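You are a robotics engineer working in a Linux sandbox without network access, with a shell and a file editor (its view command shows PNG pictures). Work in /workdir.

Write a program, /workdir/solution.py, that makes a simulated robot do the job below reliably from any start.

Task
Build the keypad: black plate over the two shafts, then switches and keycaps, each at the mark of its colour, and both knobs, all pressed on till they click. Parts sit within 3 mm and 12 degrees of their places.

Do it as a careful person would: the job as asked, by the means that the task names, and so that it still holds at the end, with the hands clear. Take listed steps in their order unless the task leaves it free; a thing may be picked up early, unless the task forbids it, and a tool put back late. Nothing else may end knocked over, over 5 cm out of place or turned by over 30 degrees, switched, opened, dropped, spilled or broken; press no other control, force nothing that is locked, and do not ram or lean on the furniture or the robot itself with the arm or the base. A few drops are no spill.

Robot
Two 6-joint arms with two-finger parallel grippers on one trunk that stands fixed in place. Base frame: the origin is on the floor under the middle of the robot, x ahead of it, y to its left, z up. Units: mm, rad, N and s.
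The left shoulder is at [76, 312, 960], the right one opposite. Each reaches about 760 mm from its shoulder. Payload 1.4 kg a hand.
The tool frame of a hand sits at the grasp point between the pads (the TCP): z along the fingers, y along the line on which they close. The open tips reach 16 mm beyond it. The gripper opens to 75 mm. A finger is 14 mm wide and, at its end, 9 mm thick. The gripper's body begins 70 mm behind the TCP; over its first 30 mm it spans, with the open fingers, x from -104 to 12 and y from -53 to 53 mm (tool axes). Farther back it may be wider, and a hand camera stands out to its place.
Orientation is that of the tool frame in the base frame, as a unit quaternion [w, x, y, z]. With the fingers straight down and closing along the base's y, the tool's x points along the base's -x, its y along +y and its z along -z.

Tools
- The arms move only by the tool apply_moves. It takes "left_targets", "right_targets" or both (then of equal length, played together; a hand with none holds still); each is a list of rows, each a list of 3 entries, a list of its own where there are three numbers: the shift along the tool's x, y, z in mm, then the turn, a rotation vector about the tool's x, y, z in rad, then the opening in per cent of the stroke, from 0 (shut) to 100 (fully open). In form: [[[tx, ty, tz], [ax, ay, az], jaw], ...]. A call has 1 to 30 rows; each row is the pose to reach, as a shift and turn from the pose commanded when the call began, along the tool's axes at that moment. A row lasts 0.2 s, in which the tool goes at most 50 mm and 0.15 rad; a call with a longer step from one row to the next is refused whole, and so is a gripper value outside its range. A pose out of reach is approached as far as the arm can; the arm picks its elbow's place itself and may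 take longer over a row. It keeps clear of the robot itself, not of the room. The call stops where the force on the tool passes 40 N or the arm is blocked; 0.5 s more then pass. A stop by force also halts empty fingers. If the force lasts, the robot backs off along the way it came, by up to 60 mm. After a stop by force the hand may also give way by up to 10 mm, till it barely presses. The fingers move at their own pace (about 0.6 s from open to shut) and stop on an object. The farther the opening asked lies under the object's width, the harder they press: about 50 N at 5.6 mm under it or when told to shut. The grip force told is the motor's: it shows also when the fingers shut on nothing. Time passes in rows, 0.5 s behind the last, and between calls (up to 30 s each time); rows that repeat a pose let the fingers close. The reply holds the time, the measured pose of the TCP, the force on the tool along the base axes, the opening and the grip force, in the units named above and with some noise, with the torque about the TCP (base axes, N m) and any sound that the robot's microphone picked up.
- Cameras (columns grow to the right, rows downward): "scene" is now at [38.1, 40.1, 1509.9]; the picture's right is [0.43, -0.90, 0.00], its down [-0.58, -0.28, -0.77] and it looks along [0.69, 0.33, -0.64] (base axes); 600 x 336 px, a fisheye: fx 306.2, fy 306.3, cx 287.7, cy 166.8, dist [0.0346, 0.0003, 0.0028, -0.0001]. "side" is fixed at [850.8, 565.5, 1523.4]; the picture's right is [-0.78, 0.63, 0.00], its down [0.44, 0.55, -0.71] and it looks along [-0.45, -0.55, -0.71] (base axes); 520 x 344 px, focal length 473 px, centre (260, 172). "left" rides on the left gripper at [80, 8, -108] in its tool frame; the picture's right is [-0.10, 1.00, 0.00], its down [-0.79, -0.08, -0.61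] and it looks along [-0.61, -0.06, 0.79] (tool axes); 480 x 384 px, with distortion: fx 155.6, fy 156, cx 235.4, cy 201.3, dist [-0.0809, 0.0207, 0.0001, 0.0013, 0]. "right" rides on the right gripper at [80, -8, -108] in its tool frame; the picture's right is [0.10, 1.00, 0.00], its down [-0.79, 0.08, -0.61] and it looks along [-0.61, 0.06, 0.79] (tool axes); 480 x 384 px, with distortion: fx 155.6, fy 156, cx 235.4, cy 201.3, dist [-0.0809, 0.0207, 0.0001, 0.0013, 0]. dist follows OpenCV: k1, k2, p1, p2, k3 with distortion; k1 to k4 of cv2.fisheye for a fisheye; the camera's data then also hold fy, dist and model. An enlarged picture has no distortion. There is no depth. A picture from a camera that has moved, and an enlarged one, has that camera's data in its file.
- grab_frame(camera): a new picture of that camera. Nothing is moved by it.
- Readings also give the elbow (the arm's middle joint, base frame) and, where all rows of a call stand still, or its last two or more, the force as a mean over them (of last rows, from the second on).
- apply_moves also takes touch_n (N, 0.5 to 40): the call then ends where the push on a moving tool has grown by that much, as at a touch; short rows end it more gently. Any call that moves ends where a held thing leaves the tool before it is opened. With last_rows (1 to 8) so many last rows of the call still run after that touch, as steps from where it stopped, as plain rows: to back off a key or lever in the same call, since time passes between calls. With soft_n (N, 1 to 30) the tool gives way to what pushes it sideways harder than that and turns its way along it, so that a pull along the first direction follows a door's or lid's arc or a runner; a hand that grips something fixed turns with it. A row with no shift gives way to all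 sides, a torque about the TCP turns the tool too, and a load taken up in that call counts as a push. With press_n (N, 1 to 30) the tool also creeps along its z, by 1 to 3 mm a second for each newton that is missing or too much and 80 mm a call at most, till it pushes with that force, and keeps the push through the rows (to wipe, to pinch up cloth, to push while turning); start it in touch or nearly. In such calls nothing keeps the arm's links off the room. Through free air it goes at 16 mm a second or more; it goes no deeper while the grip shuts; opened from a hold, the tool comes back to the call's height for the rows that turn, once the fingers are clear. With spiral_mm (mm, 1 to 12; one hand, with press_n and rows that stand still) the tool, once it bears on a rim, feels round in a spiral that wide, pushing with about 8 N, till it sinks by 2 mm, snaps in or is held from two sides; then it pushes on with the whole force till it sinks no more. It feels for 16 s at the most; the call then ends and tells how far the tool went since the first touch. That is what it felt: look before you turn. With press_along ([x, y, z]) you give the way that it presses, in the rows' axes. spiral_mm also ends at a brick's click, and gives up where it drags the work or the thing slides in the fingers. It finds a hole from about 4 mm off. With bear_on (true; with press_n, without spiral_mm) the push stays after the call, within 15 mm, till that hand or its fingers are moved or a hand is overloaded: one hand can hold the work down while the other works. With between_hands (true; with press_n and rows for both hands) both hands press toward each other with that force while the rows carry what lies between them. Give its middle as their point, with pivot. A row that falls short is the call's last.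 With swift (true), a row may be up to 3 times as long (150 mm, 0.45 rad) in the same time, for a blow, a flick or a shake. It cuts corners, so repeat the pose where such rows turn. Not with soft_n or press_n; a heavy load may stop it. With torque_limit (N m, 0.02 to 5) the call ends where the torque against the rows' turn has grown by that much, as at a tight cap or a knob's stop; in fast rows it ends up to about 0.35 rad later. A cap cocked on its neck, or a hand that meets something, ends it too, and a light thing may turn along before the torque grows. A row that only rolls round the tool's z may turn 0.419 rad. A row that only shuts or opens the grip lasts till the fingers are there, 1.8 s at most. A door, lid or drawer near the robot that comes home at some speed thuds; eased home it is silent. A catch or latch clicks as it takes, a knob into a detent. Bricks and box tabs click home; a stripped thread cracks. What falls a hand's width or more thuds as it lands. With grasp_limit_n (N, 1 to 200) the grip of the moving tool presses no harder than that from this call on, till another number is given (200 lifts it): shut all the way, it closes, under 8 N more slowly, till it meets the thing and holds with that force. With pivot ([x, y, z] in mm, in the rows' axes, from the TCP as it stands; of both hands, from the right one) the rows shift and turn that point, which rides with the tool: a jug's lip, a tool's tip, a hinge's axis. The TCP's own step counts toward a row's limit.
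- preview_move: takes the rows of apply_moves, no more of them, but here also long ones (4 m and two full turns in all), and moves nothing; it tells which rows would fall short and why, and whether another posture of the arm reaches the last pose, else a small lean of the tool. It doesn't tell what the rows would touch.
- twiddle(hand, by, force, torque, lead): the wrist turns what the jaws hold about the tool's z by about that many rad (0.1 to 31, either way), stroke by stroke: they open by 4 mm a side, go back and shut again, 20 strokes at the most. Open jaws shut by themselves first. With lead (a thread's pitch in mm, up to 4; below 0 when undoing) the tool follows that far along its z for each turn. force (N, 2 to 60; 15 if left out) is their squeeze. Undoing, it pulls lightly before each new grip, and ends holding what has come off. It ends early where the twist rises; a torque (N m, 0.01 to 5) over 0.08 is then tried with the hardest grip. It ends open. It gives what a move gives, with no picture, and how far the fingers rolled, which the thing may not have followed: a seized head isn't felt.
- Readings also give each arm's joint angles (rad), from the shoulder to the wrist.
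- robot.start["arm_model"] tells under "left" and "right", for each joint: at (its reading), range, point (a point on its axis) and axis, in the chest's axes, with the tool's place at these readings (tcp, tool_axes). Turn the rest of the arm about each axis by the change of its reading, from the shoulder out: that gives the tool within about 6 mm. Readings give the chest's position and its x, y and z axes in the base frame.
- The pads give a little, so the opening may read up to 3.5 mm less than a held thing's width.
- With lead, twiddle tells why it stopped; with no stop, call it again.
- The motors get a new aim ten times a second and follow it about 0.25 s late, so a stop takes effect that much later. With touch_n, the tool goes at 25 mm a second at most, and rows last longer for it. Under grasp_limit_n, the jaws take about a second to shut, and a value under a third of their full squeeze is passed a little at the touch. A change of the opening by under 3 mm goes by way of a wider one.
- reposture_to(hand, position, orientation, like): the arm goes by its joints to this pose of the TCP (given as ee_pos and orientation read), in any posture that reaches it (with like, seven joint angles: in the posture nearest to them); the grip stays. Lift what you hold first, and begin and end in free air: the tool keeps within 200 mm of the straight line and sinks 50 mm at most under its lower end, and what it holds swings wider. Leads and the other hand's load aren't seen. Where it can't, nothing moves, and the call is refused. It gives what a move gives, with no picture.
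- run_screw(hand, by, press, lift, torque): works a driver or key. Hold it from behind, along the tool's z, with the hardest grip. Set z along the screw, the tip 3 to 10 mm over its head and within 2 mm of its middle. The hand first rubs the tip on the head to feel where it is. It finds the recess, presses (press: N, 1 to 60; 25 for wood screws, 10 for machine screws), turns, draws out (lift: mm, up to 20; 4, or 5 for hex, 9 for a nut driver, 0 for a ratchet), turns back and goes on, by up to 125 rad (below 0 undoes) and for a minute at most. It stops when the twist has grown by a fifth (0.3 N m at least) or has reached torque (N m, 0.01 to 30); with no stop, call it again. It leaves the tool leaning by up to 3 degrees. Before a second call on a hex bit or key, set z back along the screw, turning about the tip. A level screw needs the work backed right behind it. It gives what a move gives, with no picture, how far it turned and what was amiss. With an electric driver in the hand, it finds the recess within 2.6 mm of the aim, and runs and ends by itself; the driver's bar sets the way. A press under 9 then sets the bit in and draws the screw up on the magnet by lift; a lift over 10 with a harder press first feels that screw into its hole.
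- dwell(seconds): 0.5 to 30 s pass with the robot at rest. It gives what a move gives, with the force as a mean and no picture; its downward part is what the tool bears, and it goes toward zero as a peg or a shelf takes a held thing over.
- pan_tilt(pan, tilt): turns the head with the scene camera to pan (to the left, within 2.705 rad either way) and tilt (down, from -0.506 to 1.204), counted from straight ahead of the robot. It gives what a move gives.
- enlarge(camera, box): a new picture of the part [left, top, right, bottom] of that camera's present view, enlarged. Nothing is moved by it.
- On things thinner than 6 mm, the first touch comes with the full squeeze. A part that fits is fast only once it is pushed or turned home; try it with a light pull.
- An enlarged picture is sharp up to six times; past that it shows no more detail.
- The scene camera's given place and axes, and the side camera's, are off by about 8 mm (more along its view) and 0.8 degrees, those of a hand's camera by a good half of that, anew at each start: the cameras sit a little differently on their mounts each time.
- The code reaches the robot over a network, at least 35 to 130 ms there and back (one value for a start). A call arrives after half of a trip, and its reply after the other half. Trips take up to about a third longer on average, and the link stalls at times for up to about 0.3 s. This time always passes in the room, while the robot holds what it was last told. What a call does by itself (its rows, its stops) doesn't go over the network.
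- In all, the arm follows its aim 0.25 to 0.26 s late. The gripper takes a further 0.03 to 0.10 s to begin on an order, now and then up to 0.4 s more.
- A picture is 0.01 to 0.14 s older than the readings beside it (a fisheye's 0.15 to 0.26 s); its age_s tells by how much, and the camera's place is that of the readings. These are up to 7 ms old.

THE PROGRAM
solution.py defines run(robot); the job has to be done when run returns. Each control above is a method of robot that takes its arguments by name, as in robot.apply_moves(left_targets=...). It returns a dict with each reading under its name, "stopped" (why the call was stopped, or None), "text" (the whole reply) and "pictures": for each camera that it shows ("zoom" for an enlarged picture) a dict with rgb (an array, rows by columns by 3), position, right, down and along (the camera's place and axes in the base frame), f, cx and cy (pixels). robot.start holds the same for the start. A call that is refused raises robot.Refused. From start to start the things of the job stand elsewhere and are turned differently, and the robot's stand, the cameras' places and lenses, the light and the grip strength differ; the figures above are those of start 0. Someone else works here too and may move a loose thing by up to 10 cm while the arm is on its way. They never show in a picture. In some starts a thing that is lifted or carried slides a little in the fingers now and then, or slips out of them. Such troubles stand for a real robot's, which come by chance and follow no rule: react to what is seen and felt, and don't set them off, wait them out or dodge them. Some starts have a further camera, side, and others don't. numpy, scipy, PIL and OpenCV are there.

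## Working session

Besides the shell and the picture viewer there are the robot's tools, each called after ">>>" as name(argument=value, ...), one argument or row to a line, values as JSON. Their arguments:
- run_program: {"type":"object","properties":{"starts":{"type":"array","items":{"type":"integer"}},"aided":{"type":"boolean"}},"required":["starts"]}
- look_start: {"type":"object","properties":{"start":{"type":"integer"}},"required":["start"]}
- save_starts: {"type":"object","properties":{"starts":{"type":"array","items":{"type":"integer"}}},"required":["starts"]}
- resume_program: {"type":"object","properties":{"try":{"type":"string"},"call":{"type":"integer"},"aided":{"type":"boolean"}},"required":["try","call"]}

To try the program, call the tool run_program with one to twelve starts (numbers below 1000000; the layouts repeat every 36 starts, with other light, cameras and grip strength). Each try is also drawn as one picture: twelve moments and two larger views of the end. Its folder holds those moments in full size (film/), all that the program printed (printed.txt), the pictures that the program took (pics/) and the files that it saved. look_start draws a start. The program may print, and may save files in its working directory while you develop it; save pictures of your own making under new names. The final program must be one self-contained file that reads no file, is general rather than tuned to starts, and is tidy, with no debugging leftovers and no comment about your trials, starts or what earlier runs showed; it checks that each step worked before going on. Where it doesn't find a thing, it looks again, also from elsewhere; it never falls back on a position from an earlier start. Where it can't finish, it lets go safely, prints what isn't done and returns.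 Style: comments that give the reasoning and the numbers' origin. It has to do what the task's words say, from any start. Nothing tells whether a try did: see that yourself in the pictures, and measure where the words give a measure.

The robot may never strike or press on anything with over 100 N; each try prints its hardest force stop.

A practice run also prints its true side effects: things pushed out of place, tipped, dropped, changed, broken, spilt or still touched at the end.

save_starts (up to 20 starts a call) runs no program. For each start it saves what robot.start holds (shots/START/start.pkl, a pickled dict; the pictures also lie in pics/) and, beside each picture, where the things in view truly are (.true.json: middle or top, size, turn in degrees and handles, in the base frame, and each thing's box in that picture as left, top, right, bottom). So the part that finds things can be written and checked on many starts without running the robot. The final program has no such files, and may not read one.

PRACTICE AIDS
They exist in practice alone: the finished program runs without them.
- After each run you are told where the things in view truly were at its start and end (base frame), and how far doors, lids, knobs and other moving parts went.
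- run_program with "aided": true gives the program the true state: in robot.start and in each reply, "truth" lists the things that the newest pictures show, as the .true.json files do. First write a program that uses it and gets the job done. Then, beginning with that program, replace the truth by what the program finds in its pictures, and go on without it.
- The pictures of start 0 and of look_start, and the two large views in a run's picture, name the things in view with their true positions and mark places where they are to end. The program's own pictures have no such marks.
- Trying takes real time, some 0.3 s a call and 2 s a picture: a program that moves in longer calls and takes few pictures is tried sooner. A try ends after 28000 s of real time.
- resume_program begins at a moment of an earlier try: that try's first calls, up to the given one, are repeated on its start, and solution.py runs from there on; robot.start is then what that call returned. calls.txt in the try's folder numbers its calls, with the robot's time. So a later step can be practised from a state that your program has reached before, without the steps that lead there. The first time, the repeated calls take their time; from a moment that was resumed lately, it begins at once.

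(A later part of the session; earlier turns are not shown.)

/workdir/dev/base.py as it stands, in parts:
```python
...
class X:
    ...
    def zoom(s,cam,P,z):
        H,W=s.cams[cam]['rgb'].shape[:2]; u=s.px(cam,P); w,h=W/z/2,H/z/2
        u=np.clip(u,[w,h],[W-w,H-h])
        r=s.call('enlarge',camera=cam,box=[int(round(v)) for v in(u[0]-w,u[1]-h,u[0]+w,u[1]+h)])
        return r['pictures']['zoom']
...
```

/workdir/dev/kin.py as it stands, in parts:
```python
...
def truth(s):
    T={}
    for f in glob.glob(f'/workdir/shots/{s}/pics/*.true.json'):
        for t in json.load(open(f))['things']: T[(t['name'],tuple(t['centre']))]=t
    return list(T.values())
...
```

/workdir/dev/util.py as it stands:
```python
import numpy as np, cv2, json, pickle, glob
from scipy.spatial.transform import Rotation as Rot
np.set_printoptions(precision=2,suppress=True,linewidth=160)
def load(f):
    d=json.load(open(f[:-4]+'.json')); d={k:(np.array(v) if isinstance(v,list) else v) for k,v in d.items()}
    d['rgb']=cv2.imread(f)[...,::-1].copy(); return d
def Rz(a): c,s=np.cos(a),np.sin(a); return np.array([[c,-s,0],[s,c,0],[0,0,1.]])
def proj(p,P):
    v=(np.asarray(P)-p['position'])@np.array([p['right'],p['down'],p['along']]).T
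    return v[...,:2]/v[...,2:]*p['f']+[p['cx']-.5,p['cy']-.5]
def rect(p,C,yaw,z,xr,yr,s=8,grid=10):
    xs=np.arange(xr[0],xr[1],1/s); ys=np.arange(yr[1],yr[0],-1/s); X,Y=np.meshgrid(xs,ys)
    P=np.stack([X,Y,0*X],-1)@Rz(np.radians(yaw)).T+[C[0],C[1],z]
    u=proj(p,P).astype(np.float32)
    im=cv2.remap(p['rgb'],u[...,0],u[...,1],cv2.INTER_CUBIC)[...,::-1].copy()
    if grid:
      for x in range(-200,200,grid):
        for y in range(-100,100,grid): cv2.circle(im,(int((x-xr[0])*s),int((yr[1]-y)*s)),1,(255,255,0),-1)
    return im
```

View /workdir/dev/a.png

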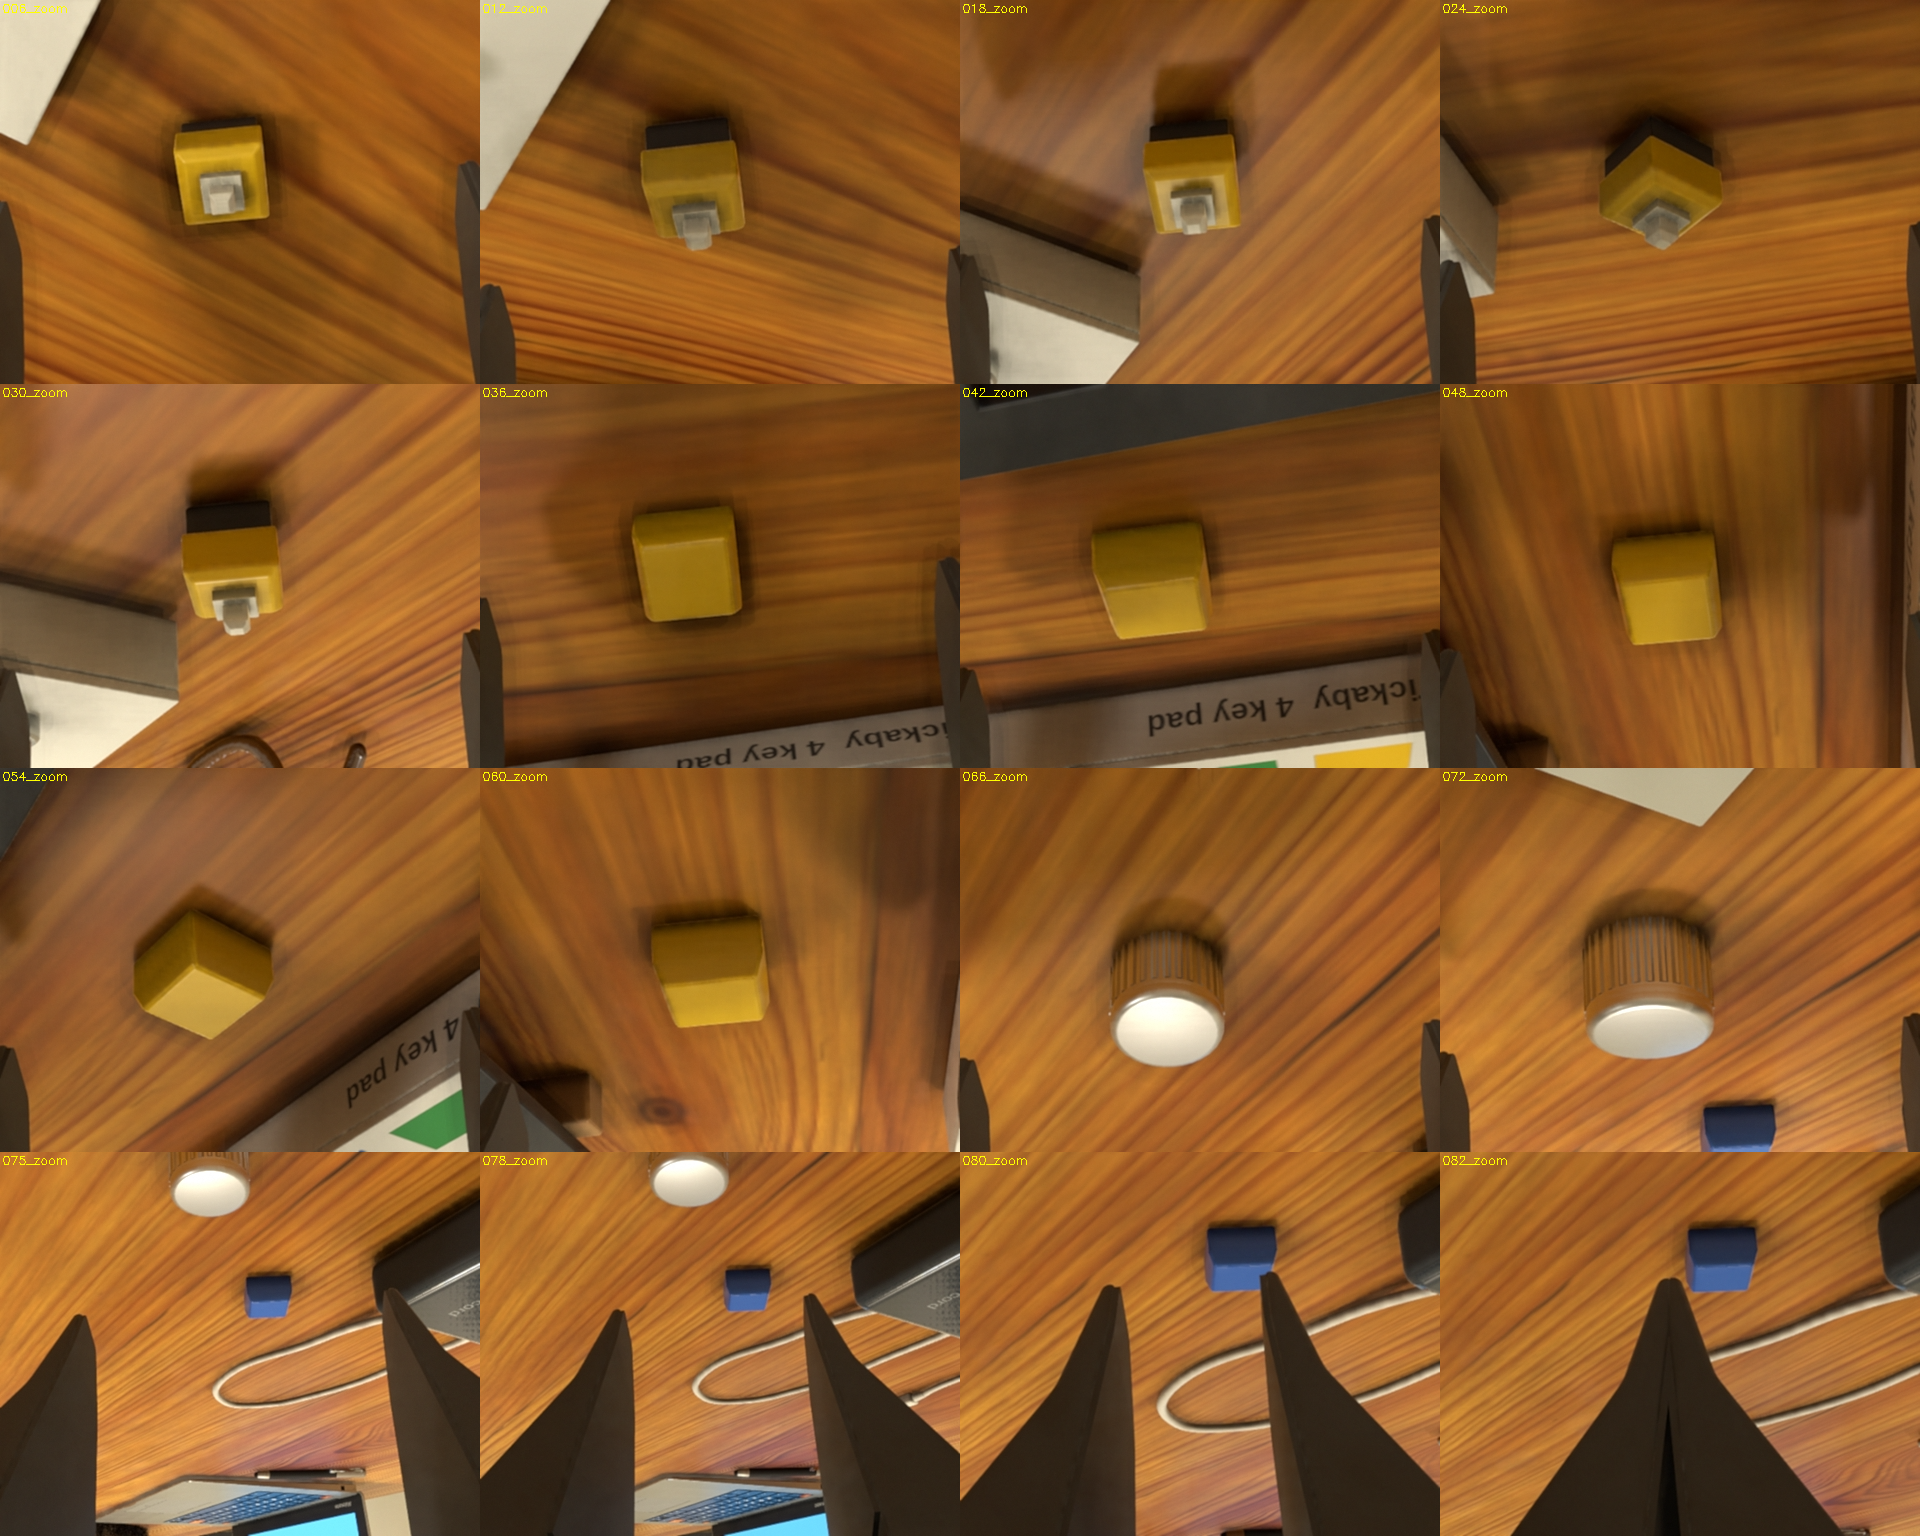

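```bash
cd /workdir/dev; cat > t4.py <<'E'
from util import *
log=pickle.load(open('../runs/007_start3/log.pkl','rb')); files=sorted(glob.glob('../runs/007_start3/pics/*zoom.png')); idx=[i for i,l in enumerate(log) if l[0]=='enlarge']
def qR(q): return Rot.from_quat([q[1],q[2],q[3],q[0]]).as_matrix()
ims=[]
for f,i in list(zip(files,idx))[-4:]:
    p=load(f); r=log[i-1][2]; R=qR(r['left_orientation']); t=np.array(r['left_ee_pos']); w=r['left_grip_width']
    print(w,p['f'],R.T@(p['position']-t),(np.array([p['right'],p['down'],p['along']])@R).round(4).tolist())
    for k in('right','down','along'): p[k]=R.T@p[k]
    p['position']=np.array([80,8,-108.])
    s=10; ys=np.arange(-60,60,1/s); zs=np.arange(25,-15,-1/s); Y,Z=np.meshgrid(ys,zs)
    u=proj(p,np.stack([0*Y+6,Y,Z],-1)).astype(np.float32)
    im=cv2.remap(p['rgb'],u[...,0],u[...,1],cv2.INTER_CUBIC)[...,::-1].copy(); im=(255*(im/255)**.6).astype(np.uint8)
    for y in range(-60,60,5):
        for z in range(-15,26,5): cv2.circle(im,((y+60)*s,(25-z)*s),2 if y==0 or z==0 else 1,(255,255,0),-1)
    ims.append(im)
cv2.imwrite('a.png',np.vstack(ims))
E
python3 t4.py
```

```text
74.9 608.4 [  79.83    7.72 -108.03] [[-0.0976, 0.9953, 0.0005], [-0.7866, -0.0768, -0.6126], [-0.6097, -0.0602, 0.7904]]
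44.9 608.4 [  79.94    8.23 -108.24] [[-0.0988, 0.9951, 0.0004], [-0.7867, -0.0778, -0.6123], [-0.6093, -0.0608, 0.7906]]
23.0 923.3 [  79.81    8.05 -108.49] [[-0.0984, 0.9952, 0.0003], [-0.7866, -0.0776, -0.6126], [-0.6097, -0.0606, 0.7903]]
0.0 923.3 [  79.82    8.32 -108.37] [[-0.0984, 0.9951, 0.001], [-0.7862, -0.0771, -0.6132], [-0.6101, -0.0611, 0.79]]
```

View /workdir/dev/a.png

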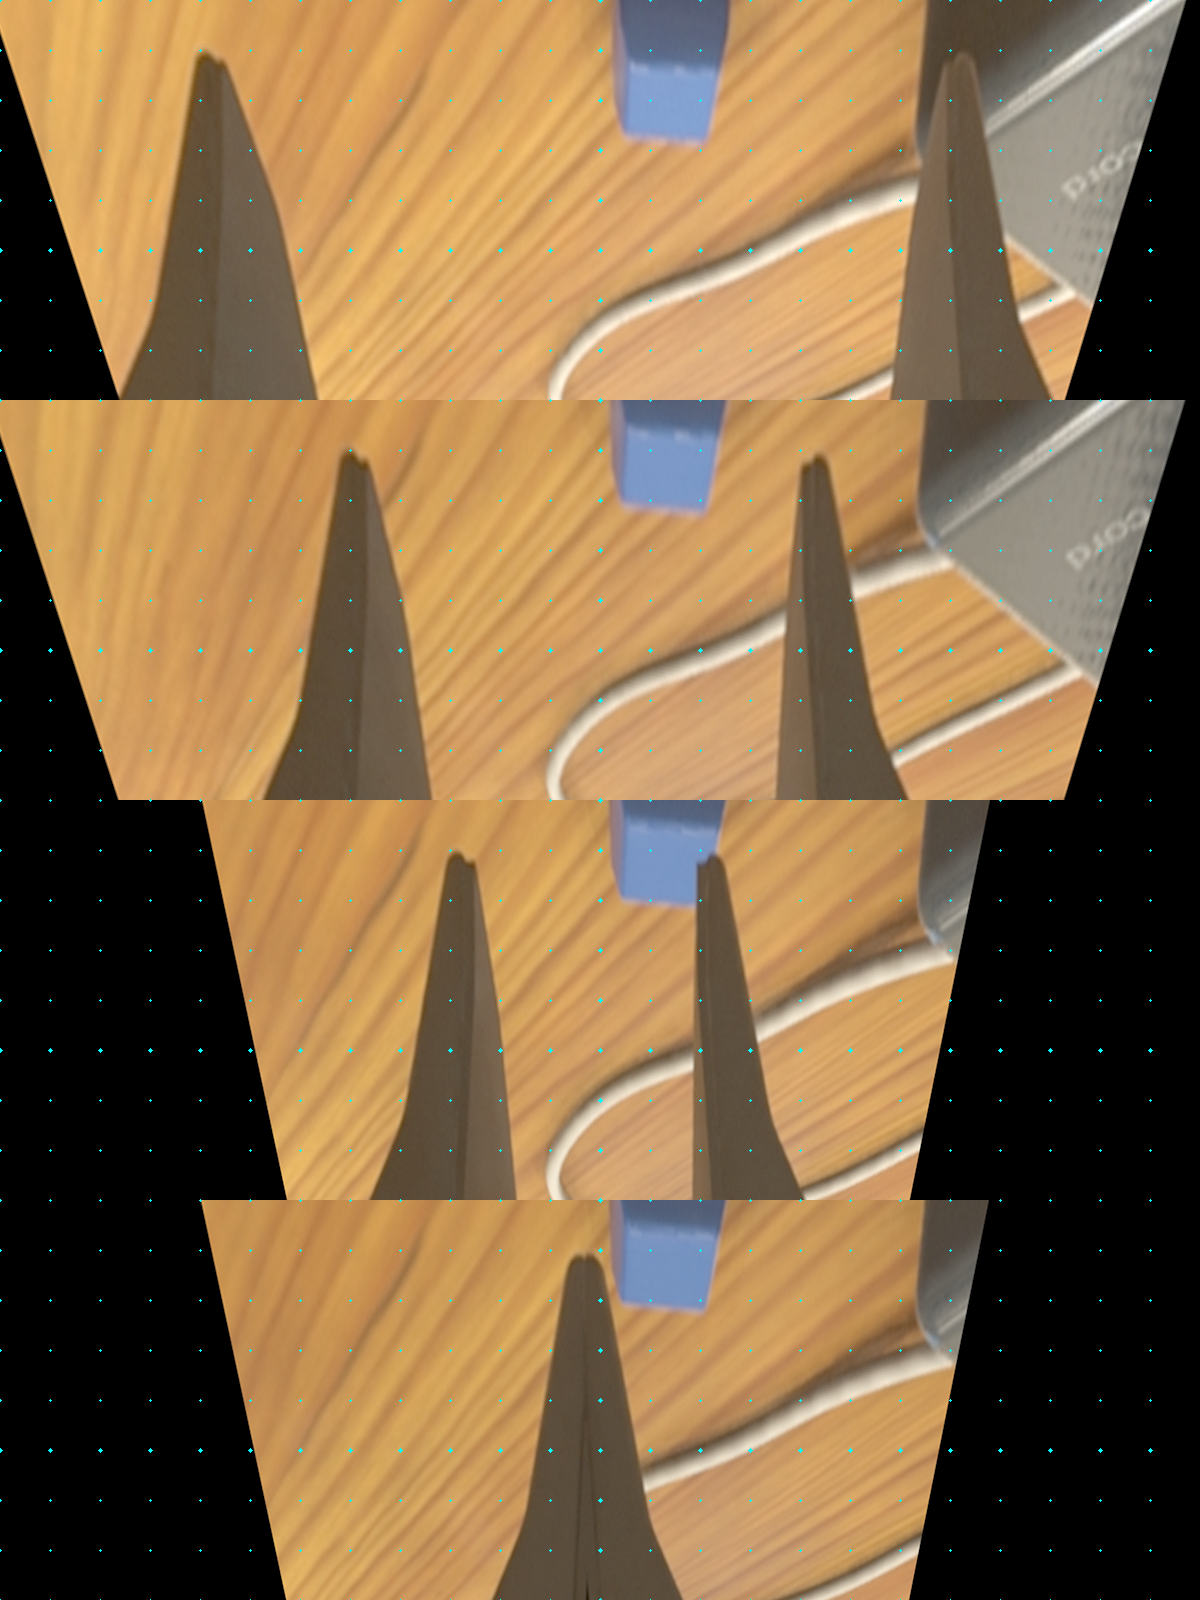

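```bash
cd /workdir/dev; cat > t5.py <<'E'
from util import *
from kin import truth
import itertools
ims=[]
for s in (7,9,15,13):
    d=pickle.load(open(f'../shots/{s}/start.pkl','rb')); p=d['pictures']['side']; im=cv2.resize(p['rgb'][...,::-1],None,fx=1.8,fy=1.8,interpolation=cv2.INTER_CUBIC); im=(255*(im/255)**.6).astype(np.uint8)
    V=np.array(list(itertools.product((-100,130),(-400,400),(830,890))))
    u=(proj(p,V)+.5)*1.8
    for i in range(8):
        for j in range(i):
            if bin(i^j).count('1')==1: cv2.line(im,tuple(u[i].astype(int).tolist()),tuple(u[j].astype(int).tolist()),(0,255,0),1)
    ims.append(im)
cv2.imwrite('a.png',np.vstack([np.hstack(ims[:2]),np.hstack(ims[2:])]))
names={}
for s in range(36):
    d=pickle.load(open(f'../shots/{s}/start.pkl','rb')); T=truth(s); o=[]
    for t in T:
        names.setdefault(t['name'],set()).add((tuple(t['size']),t['foot_top_z'][1]))
        if t['name'].split()[-1] in('switch','keycap','knob'):
            for b in T:
                if b is t or b['name'] in('charging cord','plate rest'): continue
                l=Rz(-np.radians(b['yaw']))@(np.array(t['centre'])-b['centre']); g=np.linalg.norm(np.maximum(abs(l[:2])-np.array(b['size'][:2])/2,0))
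                if g<30: o.append(f"{t['name']}-{b['name']} {g:.0f}")
    if o or d['chest position'][2]!=960: print(s,d['chest position'],o)
for k,v in names.items(): print(k,list(v)[:2])
E
python3 t5.py
```

```text
Traceback (most recent call last):
  File "/workdir/dev/t5.py", line 18, in <module>
    names.setdefault(t['name'],set()).add((tuple(t['size']),t['foot_top_z'][1]))
                                                 ~^^^^^^^^
KeyError: 'size'
```

View /workdir/dev/a.png

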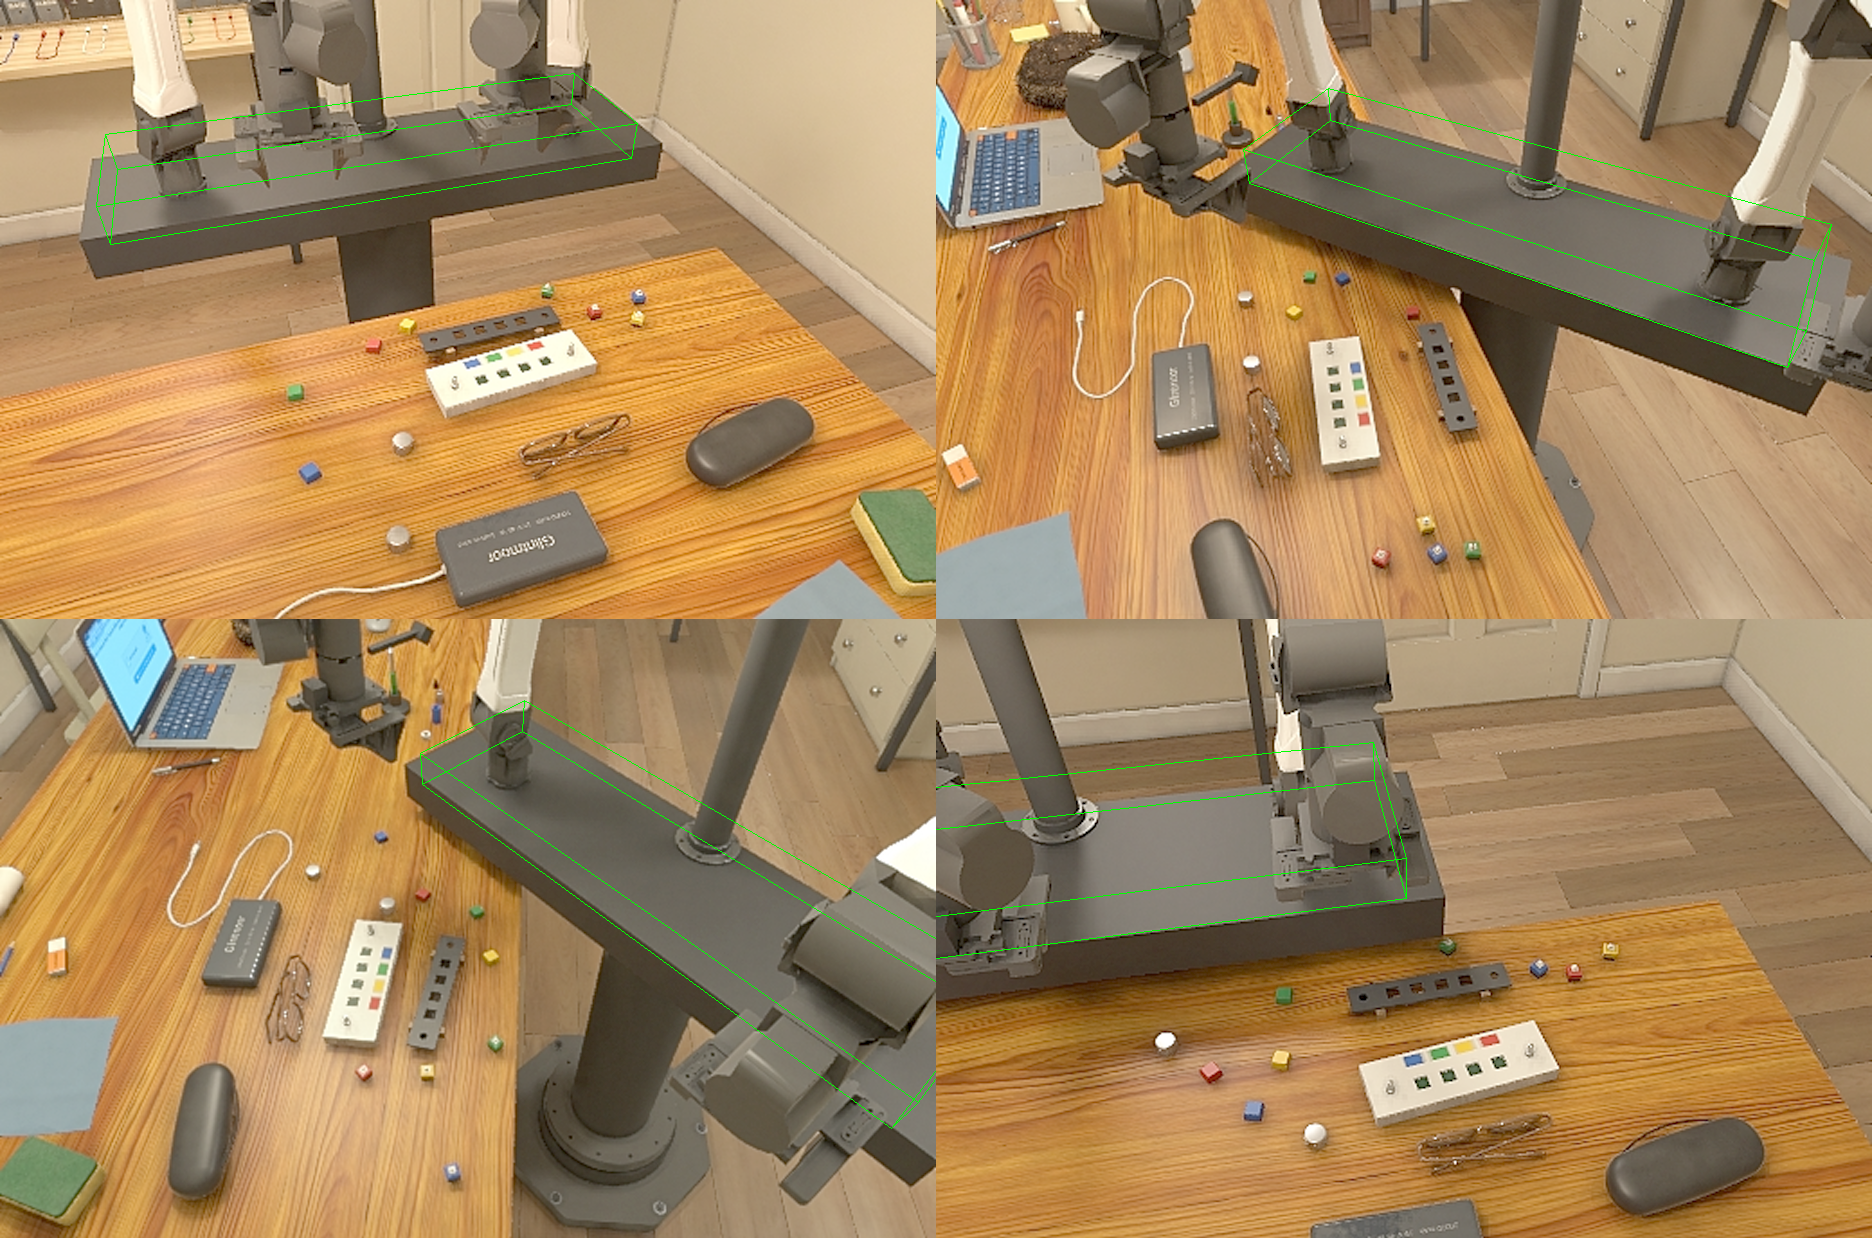

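```bash
cd /workdir/dev; cat > t6.py <<'E'
from util import *
from kin import truth
from scipy.optimize import least_squares
P={s:pickle.load(open(f'../shots/{s}/start.pkl','rb'))['pictures']['side'] for s in(7,9,15,13)}
obs=[(7,-1,0,(80,240)),(7,1,0,(661,147)),(7,-1,1,(95,277)),(7,1,1,(657,178)),(9,1,1,(1806-936,414)),(15,-1,0,(405,765-619)),(15,-1,1,(408,796-619)),(13,1,0,(1445-936,897-619)),(13,1,1,(1441-936,935-619))]
r=least_squares(lambda x:np.concatenate([(proj(P[s],[x[0],sd*x[1],x[2+b]])+.5)*1.8-u for s,sd,b,u in obs]),[140,440,850,790]); print(r.x,r.fun)
names={}
for s in range(36):
    d=pickle.load(open(f'../shots/{s}/start.pkl','rb')); T=truth(s); o=[]
    for t in T:
        if 'size' not in t: names.setdefault(t['name'],set()); continue
        names.setdefault(t['name'],set()).add((tuple(t['size']),t['foot_top_z'][1]))
        if t['name'].split()[-1] in('switch','keycap','knob'):
            for b in T:
                if b is t or 'size' not in b or b['name'] in('charging cord','plate rest'): continue
                l=Rz(-np.radians(b['yaw']))@(np.array(t['centre'])-b['centre']); g=np.linalg.norm(np.maximum(abs(l[:2])-np.array(b['size'][:2])/2,0))
                if g<29: o.append(f"{t['name']}-{b['name']} {g:.0f}")
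    if o or d['chest position'][2]!=960: print(s,d['chest position'],o)
for k,v in names.items(): print(k,list(v)[:1])
E
python3 t6.py
```

```text
[147.25 435.7  850.86 789.57] [-4.26  3.45 -2.72  0.97 -3.81  3.88 -4.85  3.65 -0.59 -3.47 -5.61  3.27 -5.93  2.23 -4.25 -5.25 -1.88 -4.89]
2 [0.1, -0.1, 960.1] ['yellow keycap-keypad case 28']
3 [0.1, -0.1, 960.2] []
6 [0.1, 0.1, 959.9] []
8 [0.0, -0.0, 959.8] []
9 [0.1, -0.0, 960.1] ['yellow key switch-blue key switch 25', 'green key switch-blue key switch 26', 'blue key switch-yellow key switch 27', 'blue key switch-green key switch 29']
11 [-0.1, 0.0, 959.9] []
12 [0.1, 0.1, 959.9] []
13 [-0.2, -0.1, 960.0] ['red key switch-blue key switch 29']
15 [0.1, 0.0, 959.9] []
16 [0.1, -0.0, 959.7] []
17 [0.2, -0.1, 960.0] ['yellow key switch-green key switch 24', 'green key switch-yellow key switch 27']
18 [-0.1, -0.0, 959.9] []
19 [-0.2, 0.1, 959.9] []
20 [0.0, 0.0, 959.9] []
21 [0.1, 0.0, 959.9] []
22 [-0.2, 0.1, 959.9] []
23 [0.1, -0.1, 960.0] ['blue key switch-keypad case 28']
24 [-0.1, -0.0, 959.9] []
25 [0.2, -0.1, 960.2] []
26 [-0.0, -0.0, 960.1] []
27 [0.0, 0.1, 959.9] []
29 [0.0, -0.0, 960.1] []
31 [-0.2, 0.1, 960.1] []
35 [-0.2, 0.1, 960.0] ['yellow key switch-green key switch 27', 'green key switch-yellow key switch 26']
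keypad case [((196.0, 66.0, 36.0), 796.0)]
black switch plate [((184.0, 36.0, 4.0), 776.0)]
red key switch [((16.0, 16.0, 21.0), 781.0)]
yellow key switch [((16.0, 16.0, 21.0), 781.0)]
green key switch [((16.0, 16.0, 21.0), 781.0)]
blue key switch [((16.0, 16.0, 21.0), 781.0)]
red keycap [((18.0, 18.0, 11.0), 771.0)]
yellow keycap [((18.0, 18.0, 11.0), 771.0)]
green keycap [((18.0, 18.0, 11.0), 771.0)]
blue keycap [((18.0, 18.0, 11.0), 771.0)]
silver knob [((22.0, 22.0, 16.0), 776.0)]
plate rest [((130.0, 48.0, 12.0), 772.0)]
folded glasses [((138.0, 50.0, 41.0), 801.0)]
power bank [((150.0, 75.0, 24.0), 784.0)]
charging cord []
green stylus [((12.0, 14.0, 125.0), 893.0)]
glasses case [((159.0, 64.0, 40.0), 801.0)]
charging plug [((9.0, 8.0, 32.0), 768.0)]
round holder [((60.0, 60.0, 40.0), 800.0)]
```

```bash
cd /workdir/dev; cat > t7.py <<'E'
from util import *
rows={}
for s in range(36):
    d=pickle.load(open(f'../shots/{s}/start.pkl','rb'))
    for cam in('side',):
        p=d['pictures'][cam]; T=json.load(open(f'../shots/{s}/pics/000_{cam}.true.json'))['things']; im=p['rgb'].astype(np.float32)/255
        hsv=cv2.cvtColor(im,cv2.COLOR_RGB2HSV); H=(hsv[...,0]+60)%360-60
        wood=[]
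        for t in T:
            l,tp,r,b=t['box']; n=t['name']
            if n.endswith('keycap'):
                cy,cx=(tp+b)//2,(l+r)//2; sl=np.s_[cy-1:cy+2,cx-1:cx+2]; rows.setdefault(n,[]).append([np.median(H[sl]),np.median(hsv[sl][...,1]),np.median(hsv[sl][...,2])])
                sl=np.s_[max(tp-8,0):b+8,max(l-8,0):r+8]; wood.append(np.c_[H[sl].ravel(),hsv[sl].reshape(-1,3)[:,1:]])
                if n[0]=='y': rows.setdefault('y-wood',[]).append(np.array(rows[n][-1])-np.median(wood[-1],0))
            if n=='silver knob':
                cy,cx=int(tp+(b-tp)*.35),(l+r)//2; sl=np.s_[cy-1:cy+2,cx-1:cx+2]; rows.setdefault(n,[]).append([np.median(H[sl]),np.median(hsv[sl][...,1]),np.median(hsv[sl][...,2])])
            if n=='keypad case':
                c=hsv[tp:b,l:r].reshape(-1,3); c=c[(c[:,1]<.45)&(c[:,2]>.45)]; rows.setdefault(n,[]).append(np.median(c,0))
        rows.setdefault('wood',[]).append(np.median(np.vstack(wood),0))
for k,v in rows.items(): print(k,*np.percentile(np.array(v),[0,10,50,90,100],axis=0).T)
E
python3 t7.py
```

```text
Traceback (most recent call last):
  File "/workdir/dev/t7.py", line 10, in <module>
    l,tp,r,b=t['box']; n=t['name']
             ~^^^^^^^
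KeyError: 'box'
```

```bash
cd /workdir/dev; sed -i "s/        for t in T:/        for t in [t for t in T if 'box' in t]:/" t7.py; python3 t7.py
```

```text
keypad case [30.42 33.45 37.79 55.44 62.5 ] [0.07 0.17 0.25 0.3  0.32] [0.8  0.85 0.93 1.   1.  ]
red keycap [ 5.32  5.83  6.86  8.17 11.61] [0.5  0.59 0.76 0.83 0.95] [0.38 0.55 0.71 0.85 0.96]
yellow keycap [37.12 38.68 41.1  45.   57.39] [0.36 0.56 0.78 0.86 0.99] [0.54 0.77 0.91 0.99 1.  ]
y-wood [10.19 11.5  13.01 16.37 31.68] [-0.22 -0.13 -0.04  0.    0.15] [-0.08  0.11  0.27  0.32  0.34]
green keycap [ 84.64  97.41 107.62 113.9  120.  ] [0.26 0.44 0.53 0.68 0.88] [0.16 0.29 0.49 0.62 0.78]
blue keycap [217.11 219.44 222.05 226.51 230.62] [0.18 0.37 0.47 0.53 0.58] [0.25 0.36 0.55 0.65 0.69]
silver knob [ 26.25  29.42  33.74  48.8  187.5 ] [0.   0.06 0.27 0.32 0.41] [0.31 0.56 0.77 1.   1.  ]
wood [24.86 25.13 27.11 28.36 31.11] [0.62 0.68 0.83 0.86 0.87] [0.5  0.56 0.65 0.72 0.82]
```

```bash
cd /workdir/dev; cat > t8.py <<'E'
from util import *
log=pickle.load(open('../runs/005_start3/log.pkl','rb')); files=sorted(glob.glob('../runs/005_start3/pics/*zoom.png')); idx=[i for i,l in enumerate(log) if l[0]=='enlarge']
def qR(q): return Rot.from_quat([q[1],q[2],q[3],q[0]]).as_matrix()
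ims=[]
for k,y in ((9,14),(10,14)):
    f,i=files[k],idx[k]; p=load(f); r=[l[2] for l in log[:i] if l[0]=='apply_moves'][-1]; R=qR(r['left_orientation']); t=np.array(r['left_ee_pos'])
    s=4 if k==9 else 4; xs=np.arange(-110,130,1/s); zs=np.arange(-150,50,1/s); X,Z=np.meshgrid(xs,zs)
    y=14*np.sign((R.T@(p['position']-t))[1])
    u=proj(p,np.stack([X,0*X+y,Z],-1)@R.T+t).astype(np.float32)
    im=cv2.remap(p['rgb'],u[...,0],u[...,1],cv2.INTER_CUBIC)[...,::-1].copy(); im=(255*(im/255)**.5).astype(np.uint8)
    for x in range(-110,130,10):
        for z in range(-150,50,10): cv2.circle(im,((x+110)*s,(z+150)*s),2 if x==0 or z==0 else 1,(255,255,0),-1)
    ims.append(im)
cv2.imwrite('a.png',np.hstack(ims))
E
python3 t8.py
```

```text
(no output)
```

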